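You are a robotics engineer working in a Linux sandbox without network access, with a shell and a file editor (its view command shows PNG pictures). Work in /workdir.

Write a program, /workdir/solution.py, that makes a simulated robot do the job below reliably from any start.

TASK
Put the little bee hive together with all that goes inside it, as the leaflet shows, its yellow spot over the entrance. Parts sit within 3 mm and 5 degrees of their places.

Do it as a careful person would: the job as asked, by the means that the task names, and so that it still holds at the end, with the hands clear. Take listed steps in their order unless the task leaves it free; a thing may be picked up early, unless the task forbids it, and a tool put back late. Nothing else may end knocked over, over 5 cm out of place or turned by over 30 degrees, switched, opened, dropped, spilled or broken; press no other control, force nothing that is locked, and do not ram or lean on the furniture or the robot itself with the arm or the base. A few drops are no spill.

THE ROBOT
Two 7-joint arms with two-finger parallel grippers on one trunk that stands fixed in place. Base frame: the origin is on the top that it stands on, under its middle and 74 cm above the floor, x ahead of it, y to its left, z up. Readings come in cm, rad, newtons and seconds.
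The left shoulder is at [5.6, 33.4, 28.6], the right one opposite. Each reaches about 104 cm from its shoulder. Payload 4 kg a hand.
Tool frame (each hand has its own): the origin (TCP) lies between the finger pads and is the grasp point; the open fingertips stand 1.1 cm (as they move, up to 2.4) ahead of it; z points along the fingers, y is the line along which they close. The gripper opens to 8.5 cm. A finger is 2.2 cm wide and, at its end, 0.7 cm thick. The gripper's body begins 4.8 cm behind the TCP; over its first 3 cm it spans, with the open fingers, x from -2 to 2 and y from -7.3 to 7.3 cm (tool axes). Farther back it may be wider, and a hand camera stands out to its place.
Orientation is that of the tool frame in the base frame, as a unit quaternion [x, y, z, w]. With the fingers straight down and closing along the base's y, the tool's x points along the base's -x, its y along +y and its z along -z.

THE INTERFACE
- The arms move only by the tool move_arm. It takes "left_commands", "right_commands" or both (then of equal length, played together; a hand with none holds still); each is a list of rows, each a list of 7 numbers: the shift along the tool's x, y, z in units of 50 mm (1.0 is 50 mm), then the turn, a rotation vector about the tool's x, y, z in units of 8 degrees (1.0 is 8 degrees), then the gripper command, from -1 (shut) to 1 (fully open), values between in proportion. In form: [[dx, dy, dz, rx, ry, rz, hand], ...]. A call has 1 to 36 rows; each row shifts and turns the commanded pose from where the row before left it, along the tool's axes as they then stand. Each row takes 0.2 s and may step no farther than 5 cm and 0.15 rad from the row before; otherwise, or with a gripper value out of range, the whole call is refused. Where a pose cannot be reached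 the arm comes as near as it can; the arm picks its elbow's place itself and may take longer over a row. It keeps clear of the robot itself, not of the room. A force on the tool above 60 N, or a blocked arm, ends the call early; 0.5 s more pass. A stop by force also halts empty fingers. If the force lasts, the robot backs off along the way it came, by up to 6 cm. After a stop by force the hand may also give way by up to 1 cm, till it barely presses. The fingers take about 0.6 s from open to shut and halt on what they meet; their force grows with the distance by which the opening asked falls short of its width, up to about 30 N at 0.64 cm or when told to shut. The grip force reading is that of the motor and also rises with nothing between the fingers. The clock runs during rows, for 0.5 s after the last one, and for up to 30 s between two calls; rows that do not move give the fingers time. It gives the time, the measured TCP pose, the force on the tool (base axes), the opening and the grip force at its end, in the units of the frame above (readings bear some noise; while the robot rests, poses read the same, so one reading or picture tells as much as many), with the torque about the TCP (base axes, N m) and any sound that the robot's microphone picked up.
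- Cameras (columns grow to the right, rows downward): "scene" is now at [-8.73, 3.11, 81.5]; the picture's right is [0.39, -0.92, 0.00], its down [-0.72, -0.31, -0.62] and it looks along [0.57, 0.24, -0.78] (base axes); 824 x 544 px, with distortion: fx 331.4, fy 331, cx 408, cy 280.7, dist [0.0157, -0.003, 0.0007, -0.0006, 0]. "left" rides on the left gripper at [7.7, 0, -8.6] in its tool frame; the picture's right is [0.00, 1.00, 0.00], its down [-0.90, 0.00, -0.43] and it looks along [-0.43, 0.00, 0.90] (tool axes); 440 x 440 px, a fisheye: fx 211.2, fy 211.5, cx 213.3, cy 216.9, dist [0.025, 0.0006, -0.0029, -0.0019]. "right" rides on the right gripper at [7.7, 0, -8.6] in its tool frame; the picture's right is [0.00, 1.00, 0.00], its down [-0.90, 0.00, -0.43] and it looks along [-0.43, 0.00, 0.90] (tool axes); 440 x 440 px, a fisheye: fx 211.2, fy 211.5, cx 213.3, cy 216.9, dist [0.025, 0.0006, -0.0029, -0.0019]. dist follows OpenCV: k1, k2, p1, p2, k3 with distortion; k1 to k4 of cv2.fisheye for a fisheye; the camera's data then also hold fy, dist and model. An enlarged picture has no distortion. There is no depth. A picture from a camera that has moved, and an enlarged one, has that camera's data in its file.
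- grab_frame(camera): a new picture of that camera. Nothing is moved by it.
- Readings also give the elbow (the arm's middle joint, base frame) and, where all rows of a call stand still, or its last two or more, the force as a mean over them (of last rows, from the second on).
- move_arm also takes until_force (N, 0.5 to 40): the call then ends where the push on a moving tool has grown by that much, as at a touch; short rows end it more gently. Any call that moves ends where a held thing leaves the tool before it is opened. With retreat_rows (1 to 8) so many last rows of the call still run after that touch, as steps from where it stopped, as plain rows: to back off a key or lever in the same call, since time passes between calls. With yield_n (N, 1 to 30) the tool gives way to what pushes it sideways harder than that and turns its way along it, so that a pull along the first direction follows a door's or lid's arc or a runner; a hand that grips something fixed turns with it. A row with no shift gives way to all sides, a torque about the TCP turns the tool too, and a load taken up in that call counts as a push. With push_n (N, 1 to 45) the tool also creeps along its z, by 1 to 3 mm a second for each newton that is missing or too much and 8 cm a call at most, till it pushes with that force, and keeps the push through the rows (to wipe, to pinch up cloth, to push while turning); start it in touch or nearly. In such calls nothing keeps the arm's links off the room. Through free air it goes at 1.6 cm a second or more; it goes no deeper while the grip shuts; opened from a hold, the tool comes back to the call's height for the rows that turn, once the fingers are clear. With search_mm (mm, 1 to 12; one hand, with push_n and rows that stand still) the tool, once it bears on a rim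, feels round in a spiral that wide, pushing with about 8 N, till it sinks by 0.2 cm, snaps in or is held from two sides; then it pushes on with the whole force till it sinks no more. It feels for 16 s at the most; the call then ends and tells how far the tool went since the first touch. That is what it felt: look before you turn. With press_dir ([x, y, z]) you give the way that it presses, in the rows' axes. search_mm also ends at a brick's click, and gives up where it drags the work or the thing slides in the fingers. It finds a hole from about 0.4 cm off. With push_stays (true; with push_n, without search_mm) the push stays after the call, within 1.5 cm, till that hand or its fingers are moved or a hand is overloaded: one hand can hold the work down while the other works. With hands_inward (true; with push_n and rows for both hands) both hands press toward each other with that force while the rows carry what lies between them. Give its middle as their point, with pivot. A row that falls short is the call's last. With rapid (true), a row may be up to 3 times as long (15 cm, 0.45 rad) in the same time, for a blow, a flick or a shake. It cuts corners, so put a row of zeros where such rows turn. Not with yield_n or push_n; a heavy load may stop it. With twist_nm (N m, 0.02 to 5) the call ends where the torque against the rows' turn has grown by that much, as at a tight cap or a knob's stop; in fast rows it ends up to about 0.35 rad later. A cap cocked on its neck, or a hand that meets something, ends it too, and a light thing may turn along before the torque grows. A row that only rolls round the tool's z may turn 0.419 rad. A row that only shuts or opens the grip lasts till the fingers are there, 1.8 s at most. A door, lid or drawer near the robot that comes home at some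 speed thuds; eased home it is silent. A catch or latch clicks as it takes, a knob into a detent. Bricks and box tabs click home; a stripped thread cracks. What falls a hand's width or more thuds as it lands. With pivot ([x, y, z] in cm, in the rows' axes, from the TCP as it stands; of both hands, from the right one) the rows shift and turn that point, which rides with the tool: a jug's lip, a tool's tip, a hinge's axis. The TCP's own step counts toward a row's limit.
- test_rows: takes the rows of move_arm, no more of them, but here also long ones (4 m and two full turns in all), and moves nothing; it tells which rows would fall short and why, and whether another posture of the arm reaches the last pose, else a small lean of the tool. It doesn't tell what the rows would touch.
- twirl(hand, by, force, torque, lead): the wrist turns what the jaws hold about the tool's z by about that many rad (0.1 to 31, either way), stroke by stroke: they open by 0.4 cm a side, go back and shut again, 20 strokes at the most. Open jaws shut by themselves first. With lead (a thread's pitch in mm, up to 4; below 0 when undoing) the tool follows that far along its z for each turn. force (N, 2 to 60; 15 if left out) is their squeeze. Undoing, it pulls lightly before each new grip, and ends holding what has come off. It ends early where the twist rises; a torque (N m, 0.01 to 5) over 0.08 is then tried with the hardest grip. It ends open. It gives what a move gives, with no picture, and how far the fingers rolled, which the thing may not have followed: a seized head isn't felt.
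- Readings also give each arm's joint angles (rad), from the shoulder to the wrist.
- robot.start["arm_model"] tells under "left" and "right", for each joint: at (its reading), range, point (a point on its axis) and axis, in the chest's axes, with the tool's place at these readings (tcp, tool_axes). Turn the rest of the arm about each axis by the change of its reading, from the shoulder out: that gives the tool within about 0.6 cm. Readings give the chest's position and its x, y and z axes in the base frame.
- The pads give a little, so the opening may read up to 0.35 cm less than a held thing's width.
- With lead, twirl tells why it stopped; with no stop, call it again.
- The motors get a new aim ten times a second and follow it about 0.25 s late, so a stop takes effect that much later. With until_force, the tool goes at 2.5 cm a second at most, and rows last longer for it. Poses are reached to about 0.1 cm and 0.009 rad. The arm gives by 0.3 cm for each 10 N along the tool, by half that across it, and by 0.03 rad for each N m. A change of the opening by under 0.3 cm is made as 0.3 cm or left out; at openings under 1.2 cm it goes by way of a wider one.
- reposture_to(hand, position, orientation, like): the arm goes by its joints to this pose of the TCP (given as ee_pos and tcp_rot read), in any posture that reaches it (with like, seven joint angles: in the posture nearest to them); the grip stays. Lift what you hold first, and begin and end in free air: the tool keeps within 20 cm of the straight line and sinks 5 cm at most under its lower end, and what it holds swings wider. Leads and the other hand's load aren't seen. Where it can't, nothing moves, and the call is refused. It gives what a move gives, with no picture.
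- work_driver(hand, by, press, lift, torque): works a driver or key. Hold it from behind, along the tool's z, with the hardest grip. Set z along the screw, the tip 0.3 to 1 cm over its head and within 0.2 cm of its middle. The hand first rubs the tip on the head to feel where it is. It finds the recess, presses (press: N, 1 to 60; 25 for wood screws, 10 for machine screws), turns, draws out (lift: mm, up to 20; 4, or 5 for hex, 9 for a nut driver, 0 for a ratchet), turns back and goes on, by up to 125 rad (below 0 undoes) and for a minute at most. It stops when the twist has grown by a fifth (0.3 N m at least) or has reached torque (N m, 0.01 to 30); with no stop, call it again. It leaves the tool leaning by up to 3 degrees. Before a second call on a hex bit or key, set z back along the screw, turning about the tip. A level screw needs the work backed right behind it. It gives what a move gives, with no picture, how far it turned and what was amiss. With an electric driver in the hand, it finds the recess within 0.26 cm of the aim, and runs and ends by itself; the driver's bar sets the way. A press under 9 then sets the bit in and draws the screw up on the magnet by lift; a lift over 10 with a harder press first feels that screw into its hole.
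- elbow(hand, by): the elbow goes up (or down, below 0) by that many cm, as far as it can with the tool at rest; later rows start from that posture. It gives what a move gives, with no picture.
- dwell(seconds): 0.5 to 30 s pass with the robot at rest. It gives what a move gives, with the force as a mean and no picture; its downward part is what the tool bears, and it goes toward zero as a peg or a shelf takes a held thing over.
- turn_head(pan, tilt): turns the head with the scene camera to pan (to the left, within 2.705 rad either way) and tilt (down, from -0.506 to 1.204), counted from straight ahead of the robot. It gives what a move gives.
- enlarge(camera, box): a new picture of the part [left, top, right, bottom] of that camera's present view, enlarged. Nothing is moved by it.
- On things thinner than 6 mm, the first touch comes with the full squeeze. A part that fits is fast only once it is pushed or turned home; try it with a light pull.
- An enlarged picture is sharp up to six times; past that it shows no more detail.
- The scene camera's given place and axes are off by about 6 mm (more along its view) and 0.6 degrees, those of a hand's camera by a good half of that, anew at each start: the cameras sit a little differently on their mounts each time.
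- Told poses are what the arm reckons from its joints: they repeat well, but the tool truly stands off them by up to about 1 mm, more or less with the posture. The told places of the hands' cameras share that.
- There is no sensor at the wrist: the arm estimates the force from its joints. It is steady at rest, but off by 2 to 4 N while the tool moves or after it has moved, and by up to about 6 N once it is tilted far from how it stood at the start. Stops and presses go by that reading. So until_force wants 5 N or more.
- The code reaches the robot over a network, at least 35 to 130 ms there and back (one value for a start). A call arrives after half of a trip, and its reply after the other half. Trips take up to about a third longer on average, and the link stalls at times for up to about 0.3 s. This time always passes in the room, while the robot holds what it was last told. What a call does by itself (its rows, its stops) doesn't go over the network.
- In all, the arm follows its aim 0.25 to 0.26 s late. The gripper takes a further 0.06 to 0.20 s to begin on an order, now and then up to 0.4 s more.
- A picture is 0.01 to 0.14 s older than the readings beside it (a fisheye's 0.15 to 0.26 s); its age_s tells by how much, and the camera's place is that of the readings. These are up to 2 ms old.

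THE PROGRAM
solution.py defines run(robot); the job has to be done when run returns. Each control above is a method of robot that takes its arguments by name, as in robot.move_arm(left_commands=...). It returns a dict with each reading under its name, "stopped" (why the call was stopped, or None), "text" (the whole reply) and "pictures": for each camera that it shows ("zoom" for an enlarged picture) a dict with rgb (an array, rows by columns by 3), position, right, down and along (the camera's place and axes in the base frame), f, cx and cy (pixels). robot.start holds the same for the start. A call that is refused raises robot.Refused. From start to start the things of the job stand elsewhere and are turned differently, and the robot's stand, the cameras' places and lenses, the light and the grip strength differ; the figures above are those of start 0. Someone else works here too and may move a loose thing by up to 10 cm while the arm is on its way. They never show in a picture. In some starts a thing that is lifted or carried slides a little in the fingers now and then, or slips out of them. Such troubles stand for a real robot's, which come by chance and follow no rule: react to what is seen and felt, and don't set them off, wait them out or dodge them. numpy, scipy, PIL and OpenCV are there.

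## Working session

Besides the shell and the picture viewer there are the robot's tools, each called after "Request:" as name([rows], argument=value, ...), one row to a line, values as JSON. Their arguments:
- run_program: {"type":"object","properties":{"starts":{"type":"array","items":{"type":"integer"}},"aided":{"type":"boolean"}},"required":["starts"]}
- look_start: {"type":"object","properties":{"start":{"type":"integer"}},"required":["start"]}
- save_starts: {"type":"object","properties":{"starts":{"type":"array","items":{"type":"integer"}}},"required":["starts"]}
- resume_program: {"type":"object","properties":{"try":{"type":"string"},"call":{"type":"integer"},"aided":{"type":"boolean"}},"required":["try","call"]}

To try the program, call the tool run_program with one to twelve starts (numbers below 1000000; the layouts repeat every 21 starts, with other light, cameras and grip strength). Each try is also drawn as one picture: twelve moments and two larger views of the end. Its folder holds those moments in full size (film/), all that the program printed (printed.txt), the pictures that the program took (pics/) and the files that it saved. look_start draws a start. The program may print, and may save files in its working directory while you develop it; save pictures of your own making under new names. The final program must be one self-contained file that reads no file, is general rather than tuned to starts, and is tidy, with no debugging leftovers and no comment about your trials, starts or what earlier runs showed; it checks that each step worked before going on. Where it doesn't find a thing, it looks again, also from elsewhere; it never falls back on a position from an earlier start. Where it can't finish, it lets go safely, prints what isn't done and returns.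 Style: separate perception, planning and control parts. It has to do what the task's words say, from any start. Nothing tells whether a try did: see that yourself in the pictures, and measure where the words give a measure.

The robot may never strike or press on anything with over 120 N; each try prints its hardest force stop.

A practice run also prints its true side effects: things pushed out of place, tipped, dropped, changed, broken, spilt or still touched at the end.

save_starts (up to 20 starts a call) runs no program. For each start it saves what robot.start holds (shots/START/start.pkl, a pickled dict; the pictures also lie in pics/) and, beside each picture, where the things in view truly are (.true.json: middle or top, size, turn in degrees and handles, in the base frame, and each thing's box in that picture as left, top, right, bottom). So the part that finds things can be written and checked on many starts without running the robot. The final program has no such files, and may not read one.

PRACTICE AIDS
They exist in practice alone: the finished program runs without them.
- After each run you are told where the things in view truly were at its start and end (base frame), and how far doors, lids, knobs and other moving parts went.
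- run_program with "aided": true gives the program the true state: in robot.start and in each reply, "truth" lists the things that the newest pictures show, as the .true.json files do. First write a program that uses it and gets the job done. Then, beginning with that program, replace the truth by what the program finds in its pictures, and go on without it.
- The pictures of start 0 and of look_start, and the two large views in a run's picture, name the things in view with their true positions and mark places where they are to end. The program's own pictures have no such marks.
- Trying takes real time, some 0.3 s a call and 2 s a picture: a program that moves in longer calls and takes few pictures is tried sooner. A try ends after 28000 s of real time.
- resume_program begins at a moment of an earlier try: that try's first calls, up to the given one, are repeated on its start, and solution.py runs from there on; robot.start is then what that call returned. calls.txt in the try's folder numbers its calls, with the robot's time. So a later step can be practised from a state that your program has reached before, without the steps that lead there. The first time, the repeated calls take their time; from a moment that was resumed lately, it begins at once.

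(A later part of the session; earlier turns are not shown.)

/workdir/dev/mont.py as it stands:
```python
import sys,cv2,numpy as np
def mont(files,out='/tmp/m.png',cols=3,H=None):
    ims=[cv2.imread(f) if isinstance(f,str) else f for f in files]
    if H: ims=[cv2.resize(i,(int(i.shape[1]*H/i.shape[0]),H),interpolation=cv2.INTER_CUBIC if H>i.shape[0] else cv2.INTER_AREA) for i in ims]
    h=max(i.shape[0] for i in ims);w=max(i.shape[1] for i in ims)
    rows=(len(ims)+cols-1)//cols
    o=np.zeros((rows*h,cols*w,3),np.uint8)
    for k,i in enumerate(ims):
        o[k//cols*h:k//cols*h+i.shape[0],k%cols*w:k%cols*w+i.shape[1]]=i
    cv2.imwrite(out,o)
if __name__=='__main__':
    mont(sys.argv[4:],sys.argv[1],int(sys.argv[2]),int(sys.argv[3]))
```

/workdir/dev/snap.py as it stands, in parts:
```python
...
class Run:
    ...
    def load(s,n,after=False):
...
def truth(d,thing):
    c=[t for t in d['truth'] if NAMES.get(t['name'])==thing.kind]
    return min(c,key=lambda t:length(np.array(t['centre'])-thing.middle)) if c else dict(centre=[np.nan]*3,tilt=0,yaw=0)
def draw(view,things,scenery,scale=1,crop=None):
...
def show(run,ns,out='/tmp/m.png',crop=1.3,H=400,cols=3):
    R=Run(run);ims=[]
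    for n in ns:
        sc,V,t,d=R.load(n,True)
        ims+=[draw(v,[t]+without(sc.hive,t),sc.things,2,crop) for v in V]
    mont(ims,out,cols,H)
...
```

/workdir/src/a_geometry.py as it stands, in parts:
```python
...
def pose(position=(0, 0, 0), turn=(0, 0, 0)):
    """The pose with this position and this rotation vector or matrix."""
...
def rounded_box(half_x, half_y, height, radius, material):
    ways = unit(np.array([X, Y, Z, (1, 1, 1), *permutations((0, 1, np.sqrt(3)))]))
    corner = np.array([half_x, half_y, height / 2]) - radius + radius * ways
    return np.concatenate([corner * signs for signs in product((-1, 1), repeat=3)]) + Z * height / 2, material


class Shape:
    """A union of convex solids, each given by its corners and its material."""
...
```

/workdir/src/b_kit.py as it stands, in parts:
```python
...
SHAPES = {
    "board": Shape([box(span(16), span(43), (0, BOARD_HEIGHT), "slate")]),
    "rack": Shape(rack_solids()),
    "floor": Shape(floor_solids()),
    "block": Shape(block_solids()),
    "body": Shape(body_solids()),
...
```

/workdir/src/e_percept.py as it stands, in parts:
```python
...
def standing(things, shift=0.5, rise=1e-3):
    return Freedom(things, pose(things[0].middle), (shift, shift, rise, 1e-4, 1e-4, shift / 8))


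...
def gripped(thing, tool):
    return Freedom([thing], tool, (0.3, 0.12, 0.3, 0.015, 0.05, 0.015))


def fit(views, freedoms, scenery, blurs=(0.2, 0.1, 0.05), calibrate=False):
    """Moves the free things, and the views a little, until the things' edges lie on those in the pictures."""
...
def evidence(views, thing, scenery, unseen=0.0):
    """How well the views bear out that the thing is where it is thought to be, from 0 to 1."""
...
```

Request:
run_program(starts=[2,3,4,6], aided=true)

```text
start 2: the program ran to its end; ended at 378 s after 293 calls; force stops 0; side effects: hv grid is still touched; picture: runs/016_start2/film.png
truly, at the start (base frame, cm): entrance block middle [69.5, 13.5, 1.6], turned 90.0 degrees; hive body middle [49.5, -9.0, 5.9], turned 90.0 degrees; wax frame middle [66.5, -21.0, 6.0], turned 90.0 degrees; wax frame middle [66.5, -16.0, 6.0], turned 90.0 degrees; wax frame middle [66.5, -11.0, 6.0], turned 90.0 degrees; wax frame middle [66.5, -6.0, 6.0], turned 90.0 degrees; queen excluder middle [66.5, -1.0, 7.0], turned 90.0 degrees; frame feeder middle [67.0, 34.0, 4.7], turned 90.0 degrees; fondant block middle [68.0, 5.5, 4.3], turned 90.0 degrees; crown board middle [67.0, 50.0, 2.8], turned 90.0 degrees; queen cell plug middle [69.5, 22.0, 3.0], turned 90.0 degrees; feed hole cork middle [69.5, 27.2, 2.0], turned 90.0 degrees; hive roof middle [50.0, 47.0, 4.5], turned 90.0 degrees; hive leaflet middle [28.2, 25.1, 13.3], turned 93.0 degrees; hive floor middle [53.3, 18.0, 2.7], turned 90.0 degrees; hive board middle [58.0, 18.0, 1.8], turned 90.0 degrees
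truly, at the end (base frame, cm): entrance block middle [69.5, 13.5, 1.6], turned 90.0 degrees; hive body middle [49.5, -9.0, 5.9], turned 90.0 degrees; wax frame middle [66.5, -21.0, 6.0], turned 90.0 degrees; wax frame middle [66.5, -16.0, 6.0], turned 90.0 degrees; wax frame middle [66.5, -11.0, 6.0], turned 90.0 degrees; wax frame middle [66.5, -6.0, 6.0], turned 90.0 degrees; queen excluder middle [66.5, -1.4, 6.9], turned 90.0 degrees; frame feeder middle [67.0, 34.0, 4.7], turned 90.0 degrees; fondant block middle [68.3, 4.4, 4.3], turned 104.0 degrees; crown board middle [67.0, 50.0, 2.8], turned 90.0 degrees; queen cell plug middle [69.5, 22.0, 3.0], turned 90.0 degrees; feed hole cork middle [69.5, 27.2, 2.0], turned 90.0 degrees; hive roof middle [50.0, 47.0, 4.5], turned 90.0 degrees; hive board middle [58.0, 18.0, 1.8], turned 90.0 degrees; hive floor middle [53.3, 18.0, 2.7], turned 90.0 degrees; hive leaflet middle [28.2, 25.1, 13.3], turned 93.0 degrees
23 1.9 0 0 w 3.04 f 10.1 h 2.12 lean [-0.3 -0.8] shift [ 0.11 -0.09] True
15 1.9 0 0 w 3.04 f 8.1 h 2.31 lean [-0.3 -0. ] shift [-0.09 -0.  ] True
0 1.9 0 0 w 3.04 f 9.6 h 2.27 lean [-0.1 -0.6] shift [0.05 0.01] True
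23 1.3 0 0 w 3.04 f 10.0 h 1.56 lean [-0.2 -0.5] shift [ 0.08 -0.01] True
15 1.3 0 0 w 3.04 f 8.2 h 1.75 lean [-0.4 -0.4] shift [0.02 0.01] True
0 1.3 0 0 w 3.04 f 9.1 h 1.65 lean [-0.  -0.4] shift [0.06 0.01] True
23 1.0 0 0 w 3.04 f 9.7 h 1.33 lean [-0.1  0.1] shift [0.05 0.01] True
15 1.0 0 0 w 3.04 f 8.3 h 1.42 lean [-0.3  0.6] shift [ 0.03 -0.02] True
0 1.0 0 0 w 3.04 f 9.8 h 1.33 lean [-0.5  0.1] shift [0.16 0.02] True
23 1.9 0 0 w 3.08 f 8.7 h 1.95 lean [-0.2  0.6] shift [-0.04  0.06] True
15 1.9 0 0 w 3.04 f 10.0 h 2.32 lean [-0.3  0.5] shift [ 0.02 -0.02] True
0 1.9 0 0 w 3.04 f 7.9 h 2.25 lean [-0.1  0.5] shift [ 0.09 -0.  ] True
23 1.3 0 0 w 3.04 f 7.7 h 1.51 lean [-0.2  0.7] shift [-0.08 -0.01] True
15 1.3 0 0 w 3.04 f 10.1 h 1.71 lean [-0.4  0.5] shift [ 0.04 -0.02] True
0 1.3 0 0 w 3.04 f 8.3 h 1.73 lean [0.  0.2] shift [0.07 0.01] True
23 1.0 0 0 the part is not between the fingers
t 378 pics 130 cpu 103

start 3: the program ran to its end; ended at 282 s after 203 calls; force stops 0; side effects: hv grid is still touched; picture: runs/016_start3/film.png
truly, at the start (base frame, cm): entrance block middle [69.5, 13.5, 1.6], turned 90.0 degrees; hive body middle [49.5, -9.0, 5.9], turned 90.0 degrees; wax frame middle [66.5, -21.0, 6.0], turned 90.0 degrees; wax frame middle [66.5, -16.0, 6.0], turned 90.0 degrees; wax frame middle [66.5, -11.0, 6.0], turned 90.0 degrees; wax frame middle [66.5, -6.0, 6.0], turned 90.0 degrees; queen excluder middle [66.5, -1.0, 7.0], turned 90.0 degrees; frame feeder middle [67.0, 34.0, 4.7], turned 90.0 degrees; fondant block middle [68.0, 5.5, 4.3], turned 90.0 degrees; crown board middle [67.0, 50.0, 2.8], turned 90.0 degrees; queen cell plug middle [69.5, 22.0, 3.0], turned 90.0 degrees; feed hole cork middle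 [69.5, 27.2, 2.0], turned 90.0 degrees; hive roof middle [50.0, 47.0, 4.5], turned 90.0 degrees; hive leaflet middle [28.0, 21.8, 13.3], turned 86.0 degrees; hive floor middle [53.3, 18.0, 2.7], turned 90.0 degrees; hive board middle [58.0, 18.0, 1.8], turned 90.0 degrees
truly, at the end (base frame, cm): entrance block middle [69.5, 13.5, 1.6], turned 90.0 degrees; hive body middle [49.5, -9.0, 5.9], turned 90.0 degrees; wax frame middle [66.5, -21.0, 6.0], turned 90.0 degrees; wax frame middle [66.5, -16.0, 6.0], turned 90.0 degrees; wax frame middle [66.5, -11.0, 6.0], turned 90.0 degrees; wax frame middle [66.5, -6.0, 6.0], turned 90.0 degrees; queen excluder middle [66.5, -1.3, 6.9], turned 90.0 degrees; frame feeder middle [67.0, 34.0, 4.7], turned 90.0 degrees; fondant block middle [68.4, 4.6, 4.3], turned 106.0 degrees; crown board middle [67.0, 50.0, 2.8], turned 90.0 degrees; queen cell plug middle [69.5, 22.0, 3.0], turned 90.0 degrees; feed hole cork middle [69.5, 27.2, 2.0], turned 90.0 degrees; hive roof middle [50.0, 47.0, 4.5], turned 90.0 degrees; hive board middle [58.0, 18.0, 1.8], turned 90.0 degrees; hive floor middle [53.3, 18.0, 2.7], turned 90.0 degrees; hive leaflet middle [28.0, 21.8, 13.3], turned 86.0 degrees
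23 1.9 -0.8 0 w 3.05 f 9.7 h 2.16 lean [-0.4 -0.9] shift [-0.09 -0.08] True
23 1.9 -0.4 0 w 3.05 f 9.2 h 2.12 lean [-0.1  0.1] shift [-0.17 -0.04] True
23 1.9 0 0 w 3.05 f 9.6 h 2.11 lean [-0.3 -0.6] shift [-0.1  -0.06] True
23 1.9 0.4 0 w 3.05 f 11.1 h 2.22 lean [-0.3  0.6] shift [-0.02 -0.04] True
23 1.9 0.8 0 w 3.05 f 9.8 h 2.18 lean [-0.1  0.5] shift [ 0.08 -0.04] True
23 1.3 -0.8 0 w 3.08 f 7.6 h 1.55 lean [0.  0.5] shift [-0.08 -0.05] True
23 1.3 -0.4 0 w 3.05 f 9.7 h 1.55 lean [-0.2  0.7] shift [-0.03 -0.03] True
23 1.3 0 0 w 3.05 f 11.4 h 1.59 lean [-0.1  0.8] shift [0.01 0.08] True
23 1.3 0.4 0 w 3.05 f 9.8 h 1.54 lean [-0.2  0.8] shift [ 0.07 -0.03] True
23 1.3 0.8 0 w 3.05 f 11.5 h 1.57 lean [0.  0.8] shift [-0.02  0.1 ] True
23 1.9 -0.8 0 the part is not between the fingers
t 282 pics 90 cpu 89

start 4: the program ran to its end; ended at 410 s after 299 calls; force stops 0; side effects: hv grid is still touched; picture: runs/016_start4/film.png
truly, at the start (base frame, cm): entrance block middle [69.5, 13.5, 1.6], turned 90.0 degrees; hive body middle [49.5, -9.0, 5.9], turned 90.0 degrees; wax frame middle [66.5, -21.0, 6.0], turned 90.0 degrees; wax frame middle [66.5, -16.0, 6.0], turned 90.0 degrees; wax frame middle [66.5, -11.0, 6.0], turned 90.0 degrees; wax frame middle [66.5, -6.0, 6.0], turned 90.0 degrees; queen excluder middle [66.5, -1.0, 7.0], turned 90.0 degrees; frame feeder middle [67.0, 34.0, 4.7], turned 90.0 degrees; fondant block middle [68.0, 5.5, 4.3], turned 90.0 degrees; crown board middle [67.0, 50.0, 2.8], turned 90.0 degrees; queen cell plug middle [69.5, 22.0, 3.0], turned 90.0 degrees; feed hole cork middle [69.5, 27.2, 2.0], turned 90.0 degrees; hive roof middle [50.0, 47.0, 4.5], turned 90.0 degrees; hive leaflet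 middle [28.9, 24.6, 13.3], turned 85.0 degrees; hive floor middle [53.3, 18.0, 2.7], turned 90.0 degrees; hive board middle [58.0, 18.0, 1.8], turned 90.0 degrees
truly, at the end (base frame, cm): entrance block middle [69.5, 13.4, 1.6], turned 90.0 degrees; hive body middle [49.5, -9.0, 5.9], turned 90.0 degrees; wax frame middle [66.5, -21.1, 6.0], turned 90.0 degrees; wax frame middle [66.5, -16.1, 6.0], turned 90.0 degrees; wax frame middle [66.5, -11.1, 6.0], turned 90.0 degrees; wax frame middle [66.5, -6.1, 6.0], turned 90.0 degrees; queen excluder middle [66.5, -1.4, 6.9], turned 90.0 degrees; frame feeder middle [67.0, 33.9, 4.7], turned 90.0 degrees; fondant block middle [68.1, 4.1, 4.3], turned 93.0 degrees; crown board middle [67.0, 49.9, 2.8], turned 90.0 degrees; queen cell plug middle [69.5, 21.9, 3.0], turned 90.0 degrees; feed hole cork middle [69.5, 27.1, 2.0], turned 90.0 degrees; hive roof middle [50.0, 47.0, 4.5], turned 90.0 degrees; hive board middle [58.0, 18.0, 1.8], turned 90.0 degrees; hive floor middle [53.3, 18.0, 2.7], turned 90.0 degrees; hive leaflet middle [28.9, 24.6, 13.3], turned 85.0 degrees
23 1.9 0 0 w 3.09 f 7.4 h 2.06 lean [-0.3 -0.6] shift [-0.08 -0.09] True
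23 1.9 0 1 w 3.09 f 6.8 h 2.00 lean [-0.3 -0.3] shift [-0.1  0. ] True
23 1.9 0 2 w 3.09 f 6.3 h 2.03 lean [-0.2 -0.3] shift [-0.13 -0.07] True
8 1.9 0 0 w 3.09 f 6.0 h 2.13 lean [-0.1 -0.4] shift [-0.06  0.03] True
8 1.9 0 1 w 3.09 f 6.9 h 2.12 lean [-0.1 -0.2] shift [ 0.02 -0.04] True
8 1.9 0 2 w 3.09 f 6.6 h 2.11 lean [-0.1 -0.4] shift [-0.03 -0.01] True
23 1.9 0 0 w 3.09 f 6.8 h 2.02 lean [-0.2 -0.6] shift [ 0.06 -0.04] True
23 1.9 0 1 w 3.09 f 5.9 h 2.02 lean [-0.2 -0.5] shift [-0.11 -0.02] True
23 1.9 0 2 w 3.09 f 5.9 h 1.96 lean [-0.4 -0.2] shift [-0.09 -0.1 ] True
8 1.9 0 0 w 3.09 f 6.9 h 2.08 lean [-0.1 -0.5] shift [-0.04  0.01] True
8 1.9 0 1 w 3.09 f 5.4 h 2.09 lean [-0.1 -0.3] shift [-0.02 -0.03] True
8 1.9 0 2 w 3.09 f 6.8 h 2.08 lean [-0.1 -0.6] shift [ 0.02 -0.  ] True
23 1.9 0 0 w 3.09 f 7.0 h 2.01 lean [-0.3 -0.5] shift [-0.12 -0.04] True
23 1.9 0 1 w 3.04 f 7.7 h 2.09 lean [ 0.1 -0.2] shift [-0.05  0.01] True
23 1.9 0 2 w 3.13 f 6.2 h 1.82 lean [ 0.1 -0.8] shift [ 0.01 -0.02] True
8 1.9 0 0 the part is not between the fingers
t 410 pics 130 cpu 104

start 6: the program ran to its end; ended at 457 s after 341 calls; force stops 0; side effects: none; picture: runs/016_start6/film.png
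truly, at the start (base frame, cm): entrance block middle [69.5, 13.5, 1.6], turned 90.0 degrees; hive body middle [49.5, -9.0, 5.9], turned 90.0 degrees; wax frame middle [66.5, -21.0, 6.0], turned 90.0 degrees; wax frame middle [66.5, -16.0, 6.0], turned 90.0 degrees; wax frame middle [66.5, -11.0, 6.0], turned 90.0 degrees; wax frame middle [66.5, -6.0, 6.0], turned 90.0 degrees; queen excluder middle [66.5, -1.0, 7.0], turned 90.0 degrees; frame feeder middle [67.0, 34.0, 4.7], turned 90.0 degrees; fondant block middle [68.0, 5.5, 4.3], turned 90.0 degrees; crown board middle [67.0, 50.0, 2.8], turned 90.0 degrees; queen cell plug middle [69.5, 22.0, 3.0], turned 90.0 degrees; feed hole cork middle [69.5, 27.2, 2.0], turned 90.0 degrees; hive roof middle [50.0, 47.0, 4.5], turned 90.0 degrees; hive leaflet middle [28.5, 23.7, 13.3], turned 84.0 degrees; hive floor middle [53.3, 18.0, 2.7], turned 90.0 degrees; hive board middle [58.0, 18.0, 1.8], turned 90.0 degrees
truly, at the end (base frame, cm): entrance block middle [69.5, 13.5, 1.6], turned 90.0 degrees; hive body middle [49.5, -9.0, 5.9], turned 90.0 degrees; wax frame middle [66.5, -21.0, 6.0], turned 90.0 degrees; wax frame middle [66.5, -16.0, 6.0], turned 90.0 degrees; wax frame middle [66.5, -11.0, 6.0], turned 90.0 degrees; wax frame middle [66.5, -6.0, 6.0], turned 90.0 degrees; queen excluder middle [66.5, -1.0, 7.0], turned 90.0 degrees; frame feeder middle [67.0, 34.0, 4.7], turned 90.0 degrees; fondant block middle [67.9, 5.5, 4.3], turned 88.0 degrees; crown board middle [67.0, 50.0, 2.8], turned 90.0 degrees; queen cell plug middle [69.5, 22.0, 3.0], turned 90.0 degrees; feed hole cork middle [69.5, 27.2, 2.0], turned 90.0 degrees; hive roof middle [50.0, 47.0, 4.5], turned 90.0 degrees; hive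 board middle [58.0, 18.0, 1.8], turned 90.0 degrees; hive floor middle [53.3, 18.0, 2.7], turned 90.0 degrees; hive leaflet middle [28.5, 23.7, 13.3], turned 84.0 degrees
8 1.5 0 0 w 3.07 f 7.3 h 1.84 lean [-0.3 -0.4] shift [ 0.05 -0.01] True
15 1.5 0 0 w 3.05 f 10.5 h 1.66 lean [-0.2 -0.9] shift [-0.02 -0.01] True
23 1.5 0 0 w 3.05 f 9.1 h 1.66 lean [-0.5 -0.6] shift [-0.08 -0.05] True
8 0.8 0 0 w 3.05 f 8.1 h 1.15 lean [-0.2 -0.1] shift [0.03 0.02] True
15 0.8 0 0 w 3.05 f 7.8 h 0.98 lean [-0.5 -0.2] shift [-0.07 -0.02] True
23 0.8 0 0 w 3.07 f 7.2 h 0.97 lean [-0.8 -0.4] shift [-0.09  0.01] True
8 1.5 0 0 w 3.05 f 10.4 h 1.80 lean [-0.3 -0.7] shift [0.03 0.04] True
15 1.5 0 0 w 3.05 f 8.9 h 1.72 lean [-0.4 -0.7] shift [-0.   -0.05] True
23 1.5 0 0 w 3.05 f 8.8 h 1.68 lean [-0.4 -0.6] shift [-0.1  0. ] True
8 0.8 0 0 w 3.05 f 8.7 h 1.21 lean [-0.2 -0.8] shift [0.02 0.01] True
15 0.8 0 0 w 3.05 f 8.4 h 0.99 lean [-0.2 -0.6] shift [-0.04 -0.03] True
23 0.8 0 0 w 3.07 f 7.6 h 0.95 lean [-0.5 -0.5] shift [-0.09 -0.04] True
8 1.5 0 0 w 3.05 f 10.4 h 1.90 lean [-0.3 -1. ] shift [0.09 0.02] True
15 1.5 0 0 w 3.05 f 9.0 h 1.69 lean [-0.5 -0.8] shift [-0.06 -0.  ] True
23 1.5 0 0 w 3.07 f 7.4 h 1.70 lean [-0.2 -0.5] shift [-0.05  0.01] True
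8 0.8 0 0 w 3.05 f 7.0 h 1.17 lean [-0.3 -0.6] shift [ 0.04 -0.01] True
15 0.8 0 0 w 3.07 f 7.8 h 0.97 lean [-0.5 -0.6] shift [-0.02 -0.01] True
23 0.8 0 0 w 3.07 f 7.7 h 0.99 lean [-0.5 -0.5] shift [-0.1  -0.03] True
t 457 pics 152 cpu 113
```

```bash
cd /workdir; for s in 2 3 4; do tail -n 12 runs/016_start$s/log.txt | cut -c1-200; tail -n 8 runs/016_start$s/calls.txt | cut -c1-160; echo; done
```

```text
 339.1   #29 confirm True fondant [68.11  4.48  4.3 ] [ 0.  -0.  11.5] moved [-0.38 -0.08  0.  ] ev 0.92 [0.92, 0.93]  true [68.2, 4.6, 4.3] y101.0 t0 err [-0.09 -0.12  0.  ] cpu 0.7
 343.4  grasped 3.04 10.1 F [0.6 1.8 0.8]
 348.5   #30 confirm True fondant [68.28  4.37  4.3 ] [-0.  -0.  13.8] moved [ 0.04 -0.02  0.  ] ev 0.94 [0.96, 0.97, 0.91]  true [68.3, 4.5, 4.3] y103.0 t0 err [-0.02 -0.13  0.  ] cpu 0.9
 357.7    feel True [0.06 0.09 0.04] F [-0.1  3.6  2.8]
 357.7   #31 confirm True fondant [68.22  4.36  4.3 ] [-0.  -0.  13.8] moved [-0.06 -0.01  0.  ] ev 0.97 [0.97, 0.96]  true [68.3, 4.5, 4.3] y103.0 t0 err [-0.08 -0.14  0.  ] cpu 0.7
 362.1  grasped 3.04 8.3 F [-0.3  1.4  0.5]
 367.4   #32 confirm True fondant [68.31  4.29  4.3 ] [-0.  -0.  14.1] moved [0.07 0.01 0.  ] ev 0.94 [0.95, 0.97, 0.92]  true [68.3, 4.4, 4.3] y104.0 t0 err [ 0.01 -0.11  0.  ] cpu 0.9
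 376.2    stop: stopped in row 8 (left hand): the force on the tool changed by as much as was asked; the c [[-0.6, 3.3, 1.2]]
 377.5    stop: stopped in row 4 (left hand): the force on the tool changed by as much as was asked; the c [[-1.2, 1.7, 2.1]]
 377.5    feel False [ 0.01 -0.01  1.84] F [-1.2  1.7  2.1]
 377.5   #33 confirm True fondant [68.23  4.34  4.3 ] [-0.  -0.  14.1] moved [-0.08  0.05  0.  ] ev 0.92 [0.96, 0.9]  true [68.3, 4.4, 4.3] y104.0 t0 err [-0.07 -0.06  0.  ] cpu 0.7
 377.5 !! Setback grasp the part is not between the fingers
286 367.5 s enlarge
287 370.2 s move_arm
288 373.2 s move_arm
289 374.0 s move_arm
290 376.2 s move_arm
291 377.5 s move_arm
292 377.6 s enlarge
293 377.6 s enlarge

 244.9   #19 confirm True fondant [68.3   4.67  4.3 ] [ 0.  -0.  13.1] moved [-0.03 -0.    0.  ] ev 0.89 [0.84, 0.93]  true [68.3, 4.7, 4.3] y103.0 t0 err [-0.   -0.03  0.  ] cpu 0.7
 249.1  grasped 3.05 9.8 F [-0.4  2.6  2.9]
 254.1   #20 confirm True fondant [68.4   4.56  4.3 ] [-0.  -0.  15.1] moved [ 0.07 -0.03  0.  ] ev 0.92 [0.94, 0.98, 0.89]  true [68.4, 4.6, 4.3] y105.0 t0 err [ 0.   -0.04  0.  ] cpu 0.9
 263.2    feel True [0.12 0.26 0.36] F [-1.1  5.5  7.3]
 263.2   #21 confirm True fondant [68.39  4.55  4.3 ] [-0.  -0.  15.2] moved [-0.02 -0.01  0.  ] ev 0.89 [0.88, 0.9]  true [68.4, 4.6, 4.3] y105.0 t0 err [-0.01 -0.05  0.  ] cpu 0.7
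 267.4  grasped 3.05 11.5 F [-0.2  4.4  4.1]
 272.4   #22 confirm True fondant [68.44  4.55  4.3 ] [-0. -0. 16.] moved [-0.02  0.1   0.  ] ev 0.92 [0.92, 0.97, 0.9]  true [68.4, 4.6, 4.3] y106.0 t0 err [ 0.04 -0.05  0.  ] cpu 0.9
 280.9    stop: stopped in row 9 (left hand): the force on the tool changed by as much as was asked; the c [[-0.8, 3.2, 0.9]]
 282.2    stop: stopped in row 4 (left hand): the force on the tool changed by as much as was asked; the c [[-2.4, 2.0, 1.8]]
 282.2    feel False [ 0.07 -0.16  2.76] F [-2.4  2.   1.8]
 282.2   #23 confirm True fondant [68.38  4.55  4.3 ] [-0. -0. 16.] moved [-0.06 -0.    0.  ] ev 0.90 [0.91, 0.89]  true [68.4, 4.6, 4.3] y106.0 t0 err [-0.02 -0.05  0.  ] cpu 0.7
 282.2 !! Setback grasp the part is not between the fingers
196 272.6 s enlarge
197 275.2 s move_arm
198 277.8 s move_arm
199 278.6 s move_arm
200 280.9 s move_arm
201 282.2 s move_arm
202 282.3 s enlarge
203 282.3 s enlarge

 370.5  grasped 3.04 7.7 F [0.4 3.2 3.4]
 377.5   #30 confirm True fondant [68.06  4.31  4.3 ] [   0.     0.  -177.4] moved [-0.05  0.01  0.  ] ev 0.91 [0.93, 0.9, 0.9]  true [68.1, 4.4, 4.3] y92.0 t0 err [-0.04 -0.09  0.  ] cpu 1.0
 387.6    stop: stopped in row 14 (left hand): the force on the tool changed by as much as was asked; the  [[0.5, 3.8, 1.9]]
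 388.4    feel True [0.11 0.15 0.32] F [-1.6  8.6  6.1]
 388.4   #31 confirm True fondant [68.09  4.26  4.3 ] [   0.     0.  -177.9] moved [ 0.03 -0.06  0.  ] ev 0.85 [0.87, 0.83]  true [68.1, 4.4, 4.3] y92.0 t0 err [-0.01 -0.14  0.  ] cpu 0.7
 392.7  grasped 3.13 6.2 F [-1.1  5.5  5.8]
 398.6   #32 confirm True fondant [68.08  3.97  4.3 ] [  -0.     0.  -177.2] moved [ 0.01 -0.02  0.  ] ev 0.90 [0.94, 0.98, 0.84]  true [68.1, 4.1, 4.3] y93.0 t0 err [-0.02 -0.13  0.  ] cpu 0.9
 408.5    stop: stopped in row 9 (left hand): the force on the tool changed by as much as was asked; the c [[0.6, 0.4, 1.0]]
 410.0    stop: stopped in row 5 (left hand): the force on the tool changed by as much as was asked; the c [[0.6, 0.3, 1.7]]
 410.0    feel False [0.04 0.01 2.34] F [0.6 0.3 1.7]
 410.0   #33 confirm True fondant [68.08  4.    4.3 ] [  -0.     0.  -177.3] moved [-0.    0.04  0.  ] ev 0.96 [0.97, 0.94]  true [68.1, 4.1, 4.3] y93.0 t0 err [-0.02 -0.1   0.  ] cpu 0.7
 410.0 !! Setback grasp the part is not between the fingers
292 398.9 s enlarge
293 402.0 s move_arm
294 405.2 s move_arm
295 406.0 s move_arm
296 408.5 s move_arm
297 410.0 s move_arm
298 410.1 s enlarge
299 410.2 s enlarge
```

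View /workdir/runs/016_start3/film.png

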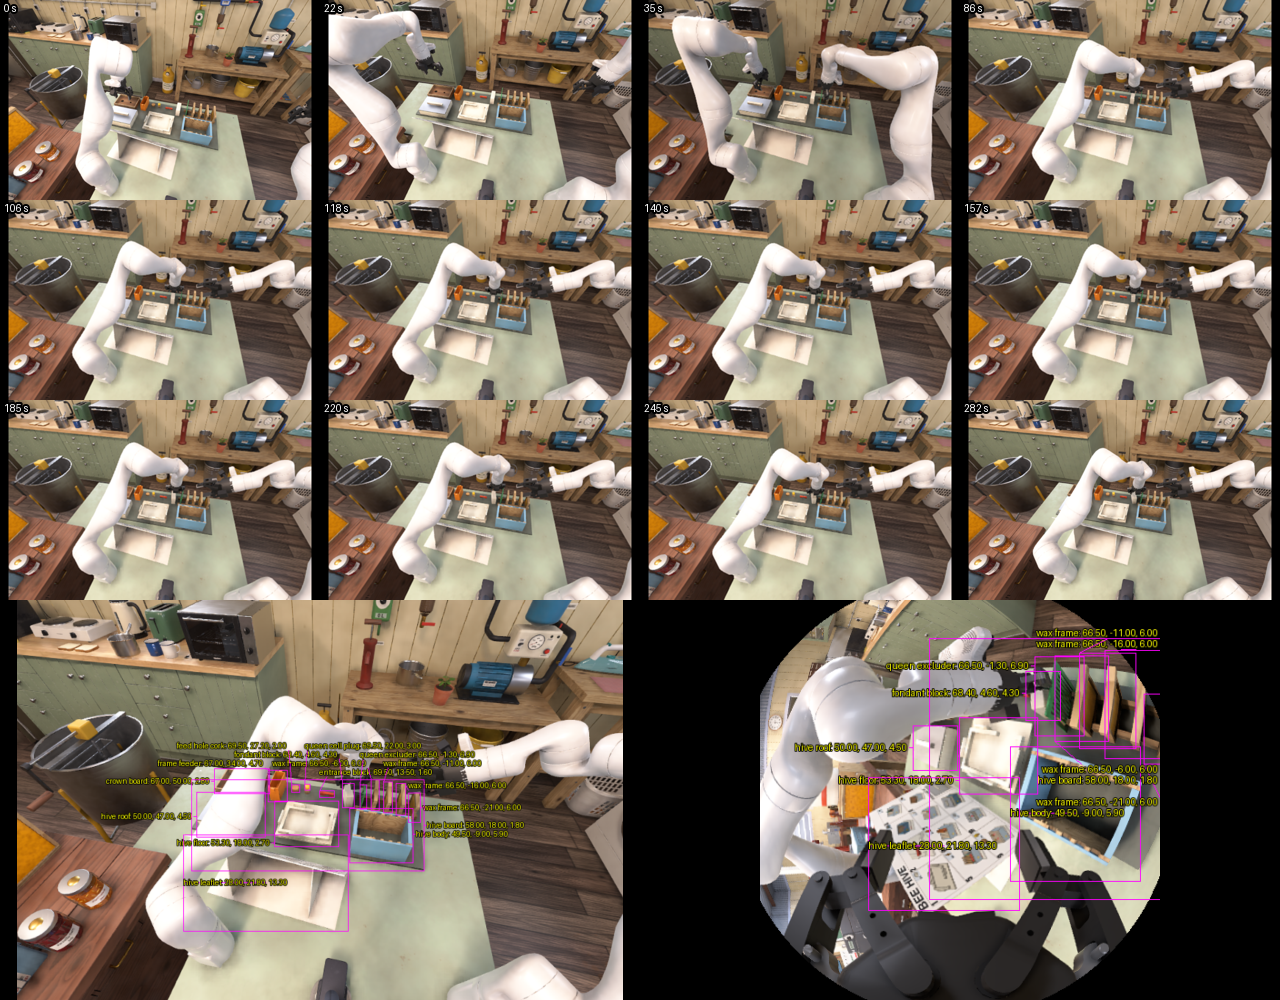

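```bash
cd /workdir; for r in 013_start2 013_start3 014_start4 014_start5 014_start6 014_start7; do echo $r; awk '/===== fondant/{p=1} /===== crown/{p=0} p' runs/$r/log.txt | grep -E 'plan|grasped|measure' | sed 's/ev .*true/true/; s/cpu.*//; s/measure True fondant//' | cut -c1-150; done; python3 - <<'E'
exec(open('/workdir/dev/snap.py').read().split("if __name__")[0])
show('014_start6',[64,65,66],H=420)
E
```

```text
013_start2
 399.5  plan left [ 0. -8.  0.] [ 0. -8.  1.] w 3.2 open 5.2
 415.7  grasped 3.04 8.3 F [1.  2.7 0.5]
 422.3   #64  [51.94 23.77 19.83] [ 1.3 -0.6  1.9] moved [ 0.03 -0.17 -0.5 ] true [52.0, 23.9, 19.8] y91.0 t1 err [-0.06 -0.13  0.03] 
 425.9   #65  [51.94 23.86 18.76] [ 0.6 -0.3  0.7] moved [0.03 0.01 0.1 ] true [52.0, 24.0, 18.6] y90.0 t1 err [-0.06 -0.14  0.16] 
 435.4   #66  [51.93 23.94 12.56] [-0.   0.   0.6] moved [-0.01  0.05 -0.11] true [51.9, 24.1, 12.5] y90.0 t2 err [ 0.03 -0.16  0.06] 
 440.5   #67  [52.   23.71 10.71] [ 0.5 -0.4 -0. ] moved [ 0.06 -0.19  0.06] true [52.0, 23.8, 10.7] y90.0 t0 err [ 0.   -0.09  0.01] 
013_start3
 398.3  plan left [ 0. -8.  0.] [ 0. -8.  0.] w 3.2 open 5.2
 414.3  grasped 3.05 8.5 F [0.4 2.4 1.9]
 420.9   #62  [52.   23.89 20.35] [ 2.  -0.3  1.1] moved [ 0.04 -0.07  0.1 ] true [52.0, 24.0, 20.2] y90.0 t1 err [ 0.   -0.11  0.15] 
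 424.8   #63  [52.09 24.06 18.58] [ 0.4 -0.   0.7] moved [ 0.   -0.01 -0.02] true [52.1, 24.1, 18.5] y90.0 t1 err [-0.01 -0.04  0.08] 
 434.1   #64  [51.98 23.98 12.97] [-0.6  0.8  0.5] moved [-0.06  0.01 -0.13] true [52.0, 24.1, 13.0] y89.0 t2 err [-0.02 -0.12 -0.03] 
 440.2   #65  [52.3  24.02 10.71] [1.3 0.1 0.5] moved [0.27 0.05 0.05] true [52.3, 24.0, 10.7] y90.0 t0 err [0.   0.02 0.01] 
014_start4
 531.4  plan left [ 0. -8.  0.] [ 0. -8.  0.] w 3.2 open 5.2
 546.8  grasped 3.09 6.8 F [-0.4  1.8  3. ]
 553.5   #73  [51.77 23.83 20.4 ] [   0.2    2.3 -179.6] moved [-0.08 -0.07  0.02] true [51.8, 23.9, 20.3] y90.0 t0 err [-0.03 -0.07  0.1 ] 
 557.4   #74  [51.79 23.97 18.6 ] [   0.2    0.9 -179.6] moved [ 0.02 -0.02 -0.02] true [51.8, 24.1, 18.6] y90.0 t1 err [-0.01 -0.13  0.  ] 
 567.0   #75  [51.74 24.01 12.97] [  -1.4   -1.2 -179.1] moved [-0.05 -0.01 -0.11] true [51.8, 24.1, 13.0] y90.0 t1 err [-0.06 -0.09 -0.03] 
 573.5   #76  [52.08 23.96 10.7 ] [ -0.   -1.7 179. ] moved [0.22 0.02 0.05] true [52.1, 24.0, 10.7] y89.0 t0 err [-0.02 -0.04 -0.  ] 
014_start5
 404.0  plan right [ -0. -15.  -0.] [  0. -15.   0.] w 3.2 open 5.2
 425.1  grasped 3.04 10.9 F [-1.  -0.2  0.6]
 431.8   #63  [52.06 18.84 20.39] [ 0.9 -0.3  1.6] moved [ 0.07  0.02 -0.04] true [52.0, 18.8, 20.4] y90.0 t0 err [ 0.06  0.04 -0.01] 
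 435.6   #64  [52.11 19.04 18.65] [ 0.4 -0.6 -0.3] moved [-0.03 -0.09  0.15] true [52.1, 19.1, 18.5] y89.0 t1 err [ 0.01 -0.06  0.15] 
 445.9   #65  [52.05 19.12 12.87] [-0.2  0.2  0.2] moved [ 0.01  0.02 -0.21] true [52.0, 19.1, 13.0] y90.0 t2 err [ 0.05  0.02 -0.13] 
 454.1   #66  [52.02 19.08 10.77] [-2.6 -0.1  0.2] moved [-0.06  0.02  0.12] true [52.0, 19.1, 10.7] y89.0 t0 err [ 0.02 -0.02  0.07] 
014_start6
 418.6  plan left [ 0. -8. -0.] [-0. -8. -1.] w 3.2 open 5.2
 435.1  grasped 3.05 10.0 F [ 1.2 -0.4  0.7]
 441.9   #63  [51.97 24.02 20.37] [ -0.1  -3.4 179.7] moved [0.   0.01 0.06] true [52.0, 24.0, 20.3] y89.0 t0 err [-0.03  0.02  0.07] 
 445.9   #64  [52.09 24.03 18.57] [ -0.3  -0.3 179.4] moved [-0.   -0.01 -0.02] true [52.1, 24.0, 18.5] y89.0 t2 err [-0.01  0.03  0.07] 
 456.5   #65  [52.07 23.96 12.98] [  1.2   1.4 179.6] moved [-0.05  0.   -0.1 ] true [52.1, 24.0, 13.1] y89.0 t2 err [-0.03 -0.04 -0.12] 
 463.4   #66  [52.18 23.96 10.69] [  0.5  -1.4 179.1] moved [ 0.13 -0.04  0.05] true [52.2, 23.9, 10.7] y89.0 t0 err [-0.02  0.06 -0.01] 
014_start7
 399.6  plan left [ 0. -8.  0.] [ 0. -8.  0.] w 3.2 open 5.2
 415.0  grasped 3.04 8.8 F [0.5 0.6 1.9]
 421.6   #62  [52.16 23.78 20.4 ] [   0.8    2.7 -179.6] moved [ 0.01 -0.09  0.1 ] true [52.2, 23.9, 20.3] y90.0 t1 err [-0.04 -0.12  0.1 ] 
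 425.1   #63  [52.03 23.83 18.58] [  0.6  -1.3 179.8] moved [0.03 0.02 0.01] true [52.0, 24.0, 18.5] y90.0 t1 err [ 0.03 -0.17  0.08] 
 435.9   #64  [52.07 23.83 13.06] [  -1.7   -1.  -179.6] moved [-0.08 -0.02 -0.15] true [52.1, 24.0, 13.1] y90.0 t2 err [-0.03 -0.17 -0.04] 
 441.8   #65  [52.18 23.83 10.68] [   1.6    2.4 -179.2] moved [0.11 0.   0.03] true [52.2, 23.9, 10.7] y92.0 t0 err [-0.02 -0.07 -0.02] 
```

View /tmp/m.png

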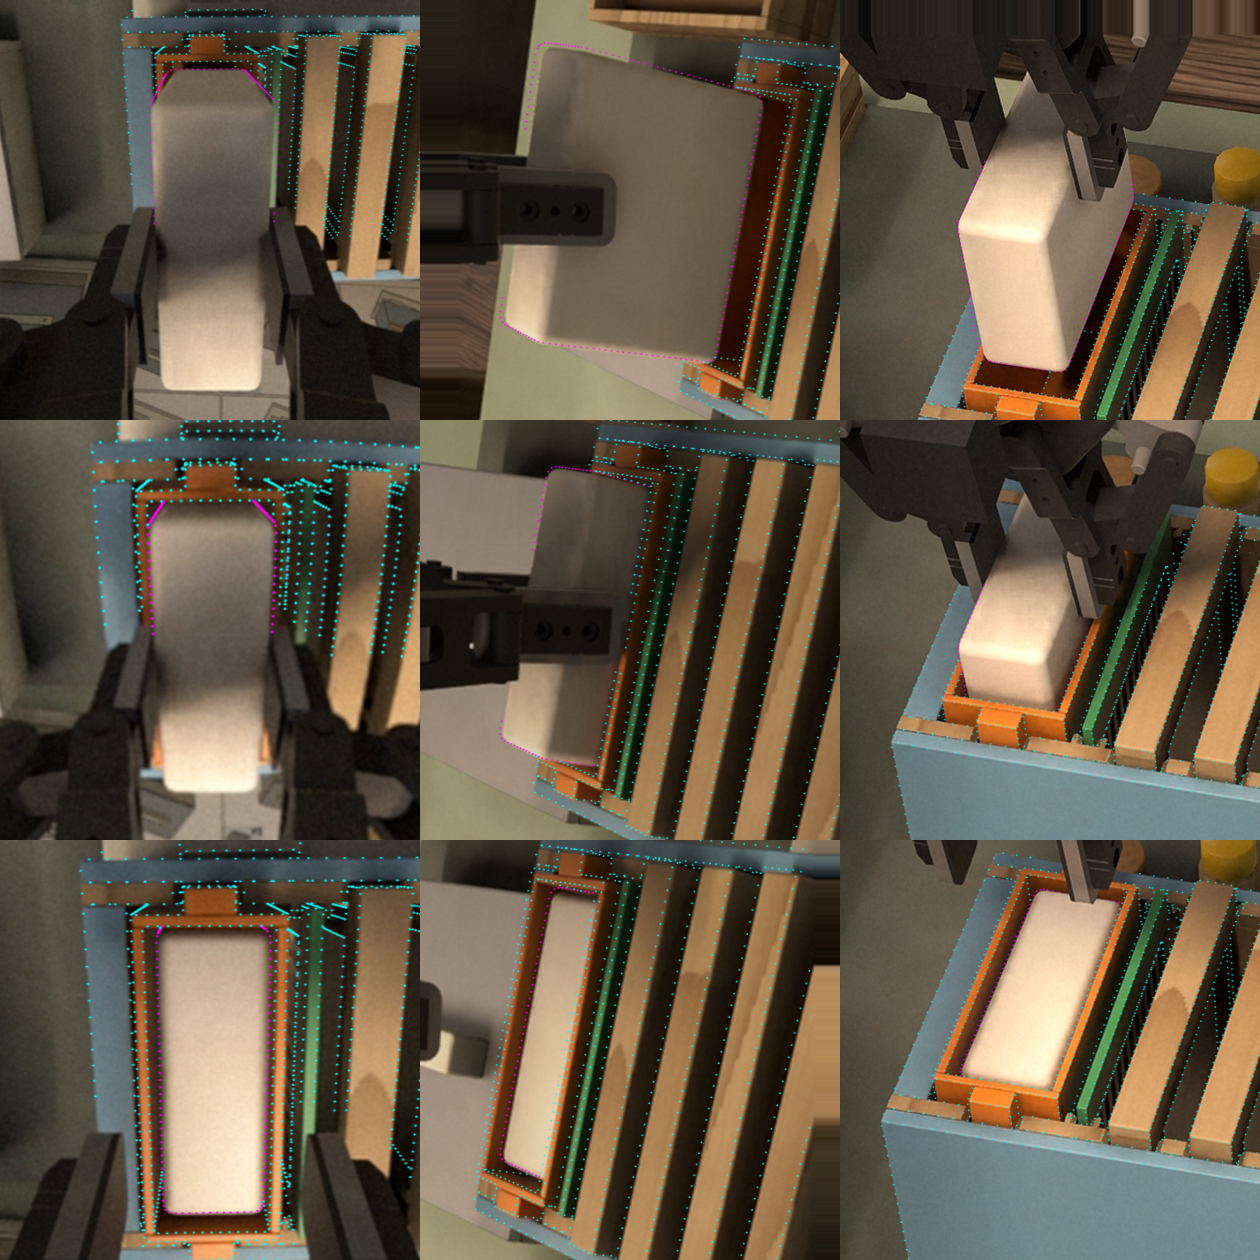

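```bash
cd /workdir; python3 - <<'E'
exec(open('/workdir/dev/snap.py').read().split("if __name__")[0])
R=Run('016_start6');ims=[]
print([t for t in R.snaps[5]['truth'] if 'fondant' in t['name']])
ns=[n for n,d in enumerate(R.snaps) if d['name']=='confirm' and len(d['views'])==3]
sc,V,t,d=R.load(ns[0],True);ims+=[draw(v,[t],sc.things,3,1.05) for v in V]
R=Run('014_start4');sc,V,t,d=R.load(73,True);ims+=[draw(v,[t],sc.things,3,1.05) for v in V]
mont(ims,'/tmp/m.png',3,560)
E
```

```text
[{'name': 'fondant block', 'centre': [68.0, 5.5, 4.3], 'size': [3.2, 8.9, 6.8], 'yaw': 90.0, 'tilt': 0, 'foot_top_z': [0.9, 7.7]}]
```

View /tmp/m.png

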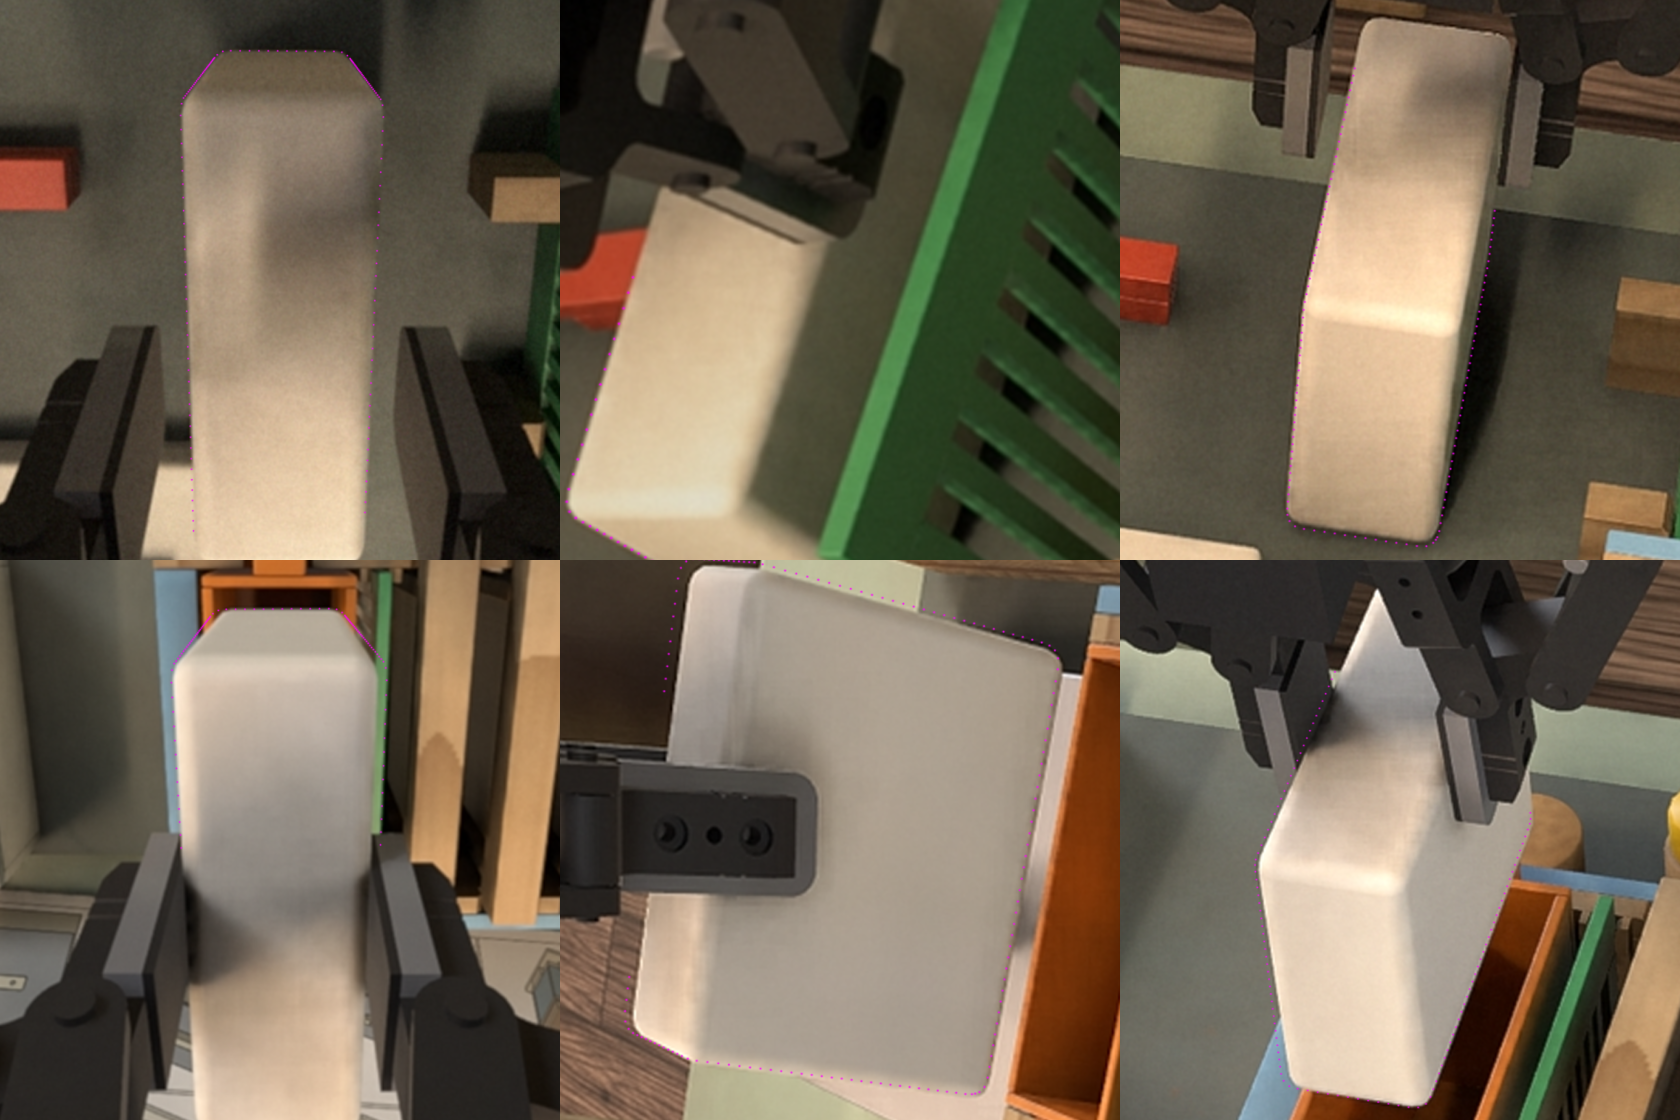

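```bash
cd /workdir; cat > /tmp/f.py <<'E'
exec(open('/workdir/dev/snap.py').read().split("if __name__")[0])
S=[('013_start2',64),('013_start3',62),('014_start4',73),('014_start5',63),('014_start6',63),('014_start7',62)]
data=[(Run(r),n) for r,n in S]
def trial(dims):
    SHAPES['fondant']=Shape([rounded_box(*dims,'white')]);out=[]
    for R,n in data:
        sc,V,t,d=R.load(n);tool=d['args'][0]
        fit(V,[standing(sc.hive)],sc.things)
        for _ in range(2): fit(V,[gripped(t,tool),standing(sc.hive)],sc.things)
        out.append([evidence(V,t,sc.things),*np.degrees(t.pose[:2,2]),*(t.middle-truth(d,t)['centre'])])
    out=np.array(out);print(dims,'ev %.3f'%out[:,0].mean(),'leanx',out[:,1].round(1),'leany',out[:,2].round(1),'err',out[:,3:].mean(0),flush=True)
for dims in eval(sys.argv[1]): trial(dims)
E
export OMP_NUM_THREADS=1 OPENBLAS_NUM_THREADS=1; (python3 /tmp/f.py "[(4.45,1.6,6.8,.3),(4.45,1.52,6.8,.3),(4.45,1.45,6.8,.3),(4.45,1.6,6.65,.3)]" > /tmp/a.txt &) ; python3 /tmp/f.py "[(4.38,1.6,6.8,.3),(4.45,1.6,6.8,.45),(4.45,1.6,6.8,.6),(4.38,1.52,6.65,.3)]"; sleep 3; cat /tmp/a.txt
```

```text
(4.38, 1.6, 6.8, 0.3) ev 0.757 leanx [-0.8 -0.6 -0.3 -0.4 -0.5 -0.7] leany [-1.3 -2.2 -1.6 -1.  -2.3 -1.9] err [ 0.02 -0.07  0.05]
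(4.45, 1.6, 6.8, 0.45) ev 0.871 leanx [-0.9 -0.5 -0.2 -0.1 -0.3 -0.6] leany [-0.7 -1.4 -0.9 -0.8 -1.4 -1.2] err [-0.01 -0.09  0.06]
(4.45, 1.6, 6.8, 0.6) ev 0.785 leanx [-1.1 -1.3 -0.5 -0.1 -0.8 -1. ] leany [ 0.2 -0.8  0.  -0.5 -0.8 -0.3] err [ 0.01 -0.08  0.02]
(4.38, 1.52, 6.65, 0.3) ev 0.813 leanx [-1.3 -0.9 -0.5 -0.4 -0.6 -1. ] leany [ 0.4 -0.4  0.1 -0.1 -0.5 -0.2] err [ 0.04 -0.08  0.03]
(4.45, 1.6, 6.8, 0.3) ev 0.787 leanx [-0.4 -0.3 -0.1 -0.2 -0.1 -0.5] leany [-1.4 -2.3 -1.7 -1.  -2.4 -2.1] err [-0.01 -0.07  0.07]
(4.45, 1.52, 6.8, 0.3) ev 0.896 leanx [-0.8 -0.4 -0.1 -0.  -0.2 -0.6] leany [ 0.1 -0.7 -0.2 -0.3 -0.8 -0.6] err [-0.01 -0.07  0.06]
(4.45, 1.45, 6.8, 0.3) ev 0.819 leanx [-0.9 -0.6 -0.2 -0.1 -0.4 -0.7] leany [1.  0.2 0.8 0.5 0.2 0.4] err [ 0.01 -0.07  0.06]
(4.45, 1.6, 6.65, 0.3) ev 0.813 leanx [-0.7 -0.4 -0.1 -0.2 -0.2 -0.6] leany [-1.1 -1.8 -1.3 -0.9 -2.  -1.6] err [-0.02 -0.09  0.08]
```

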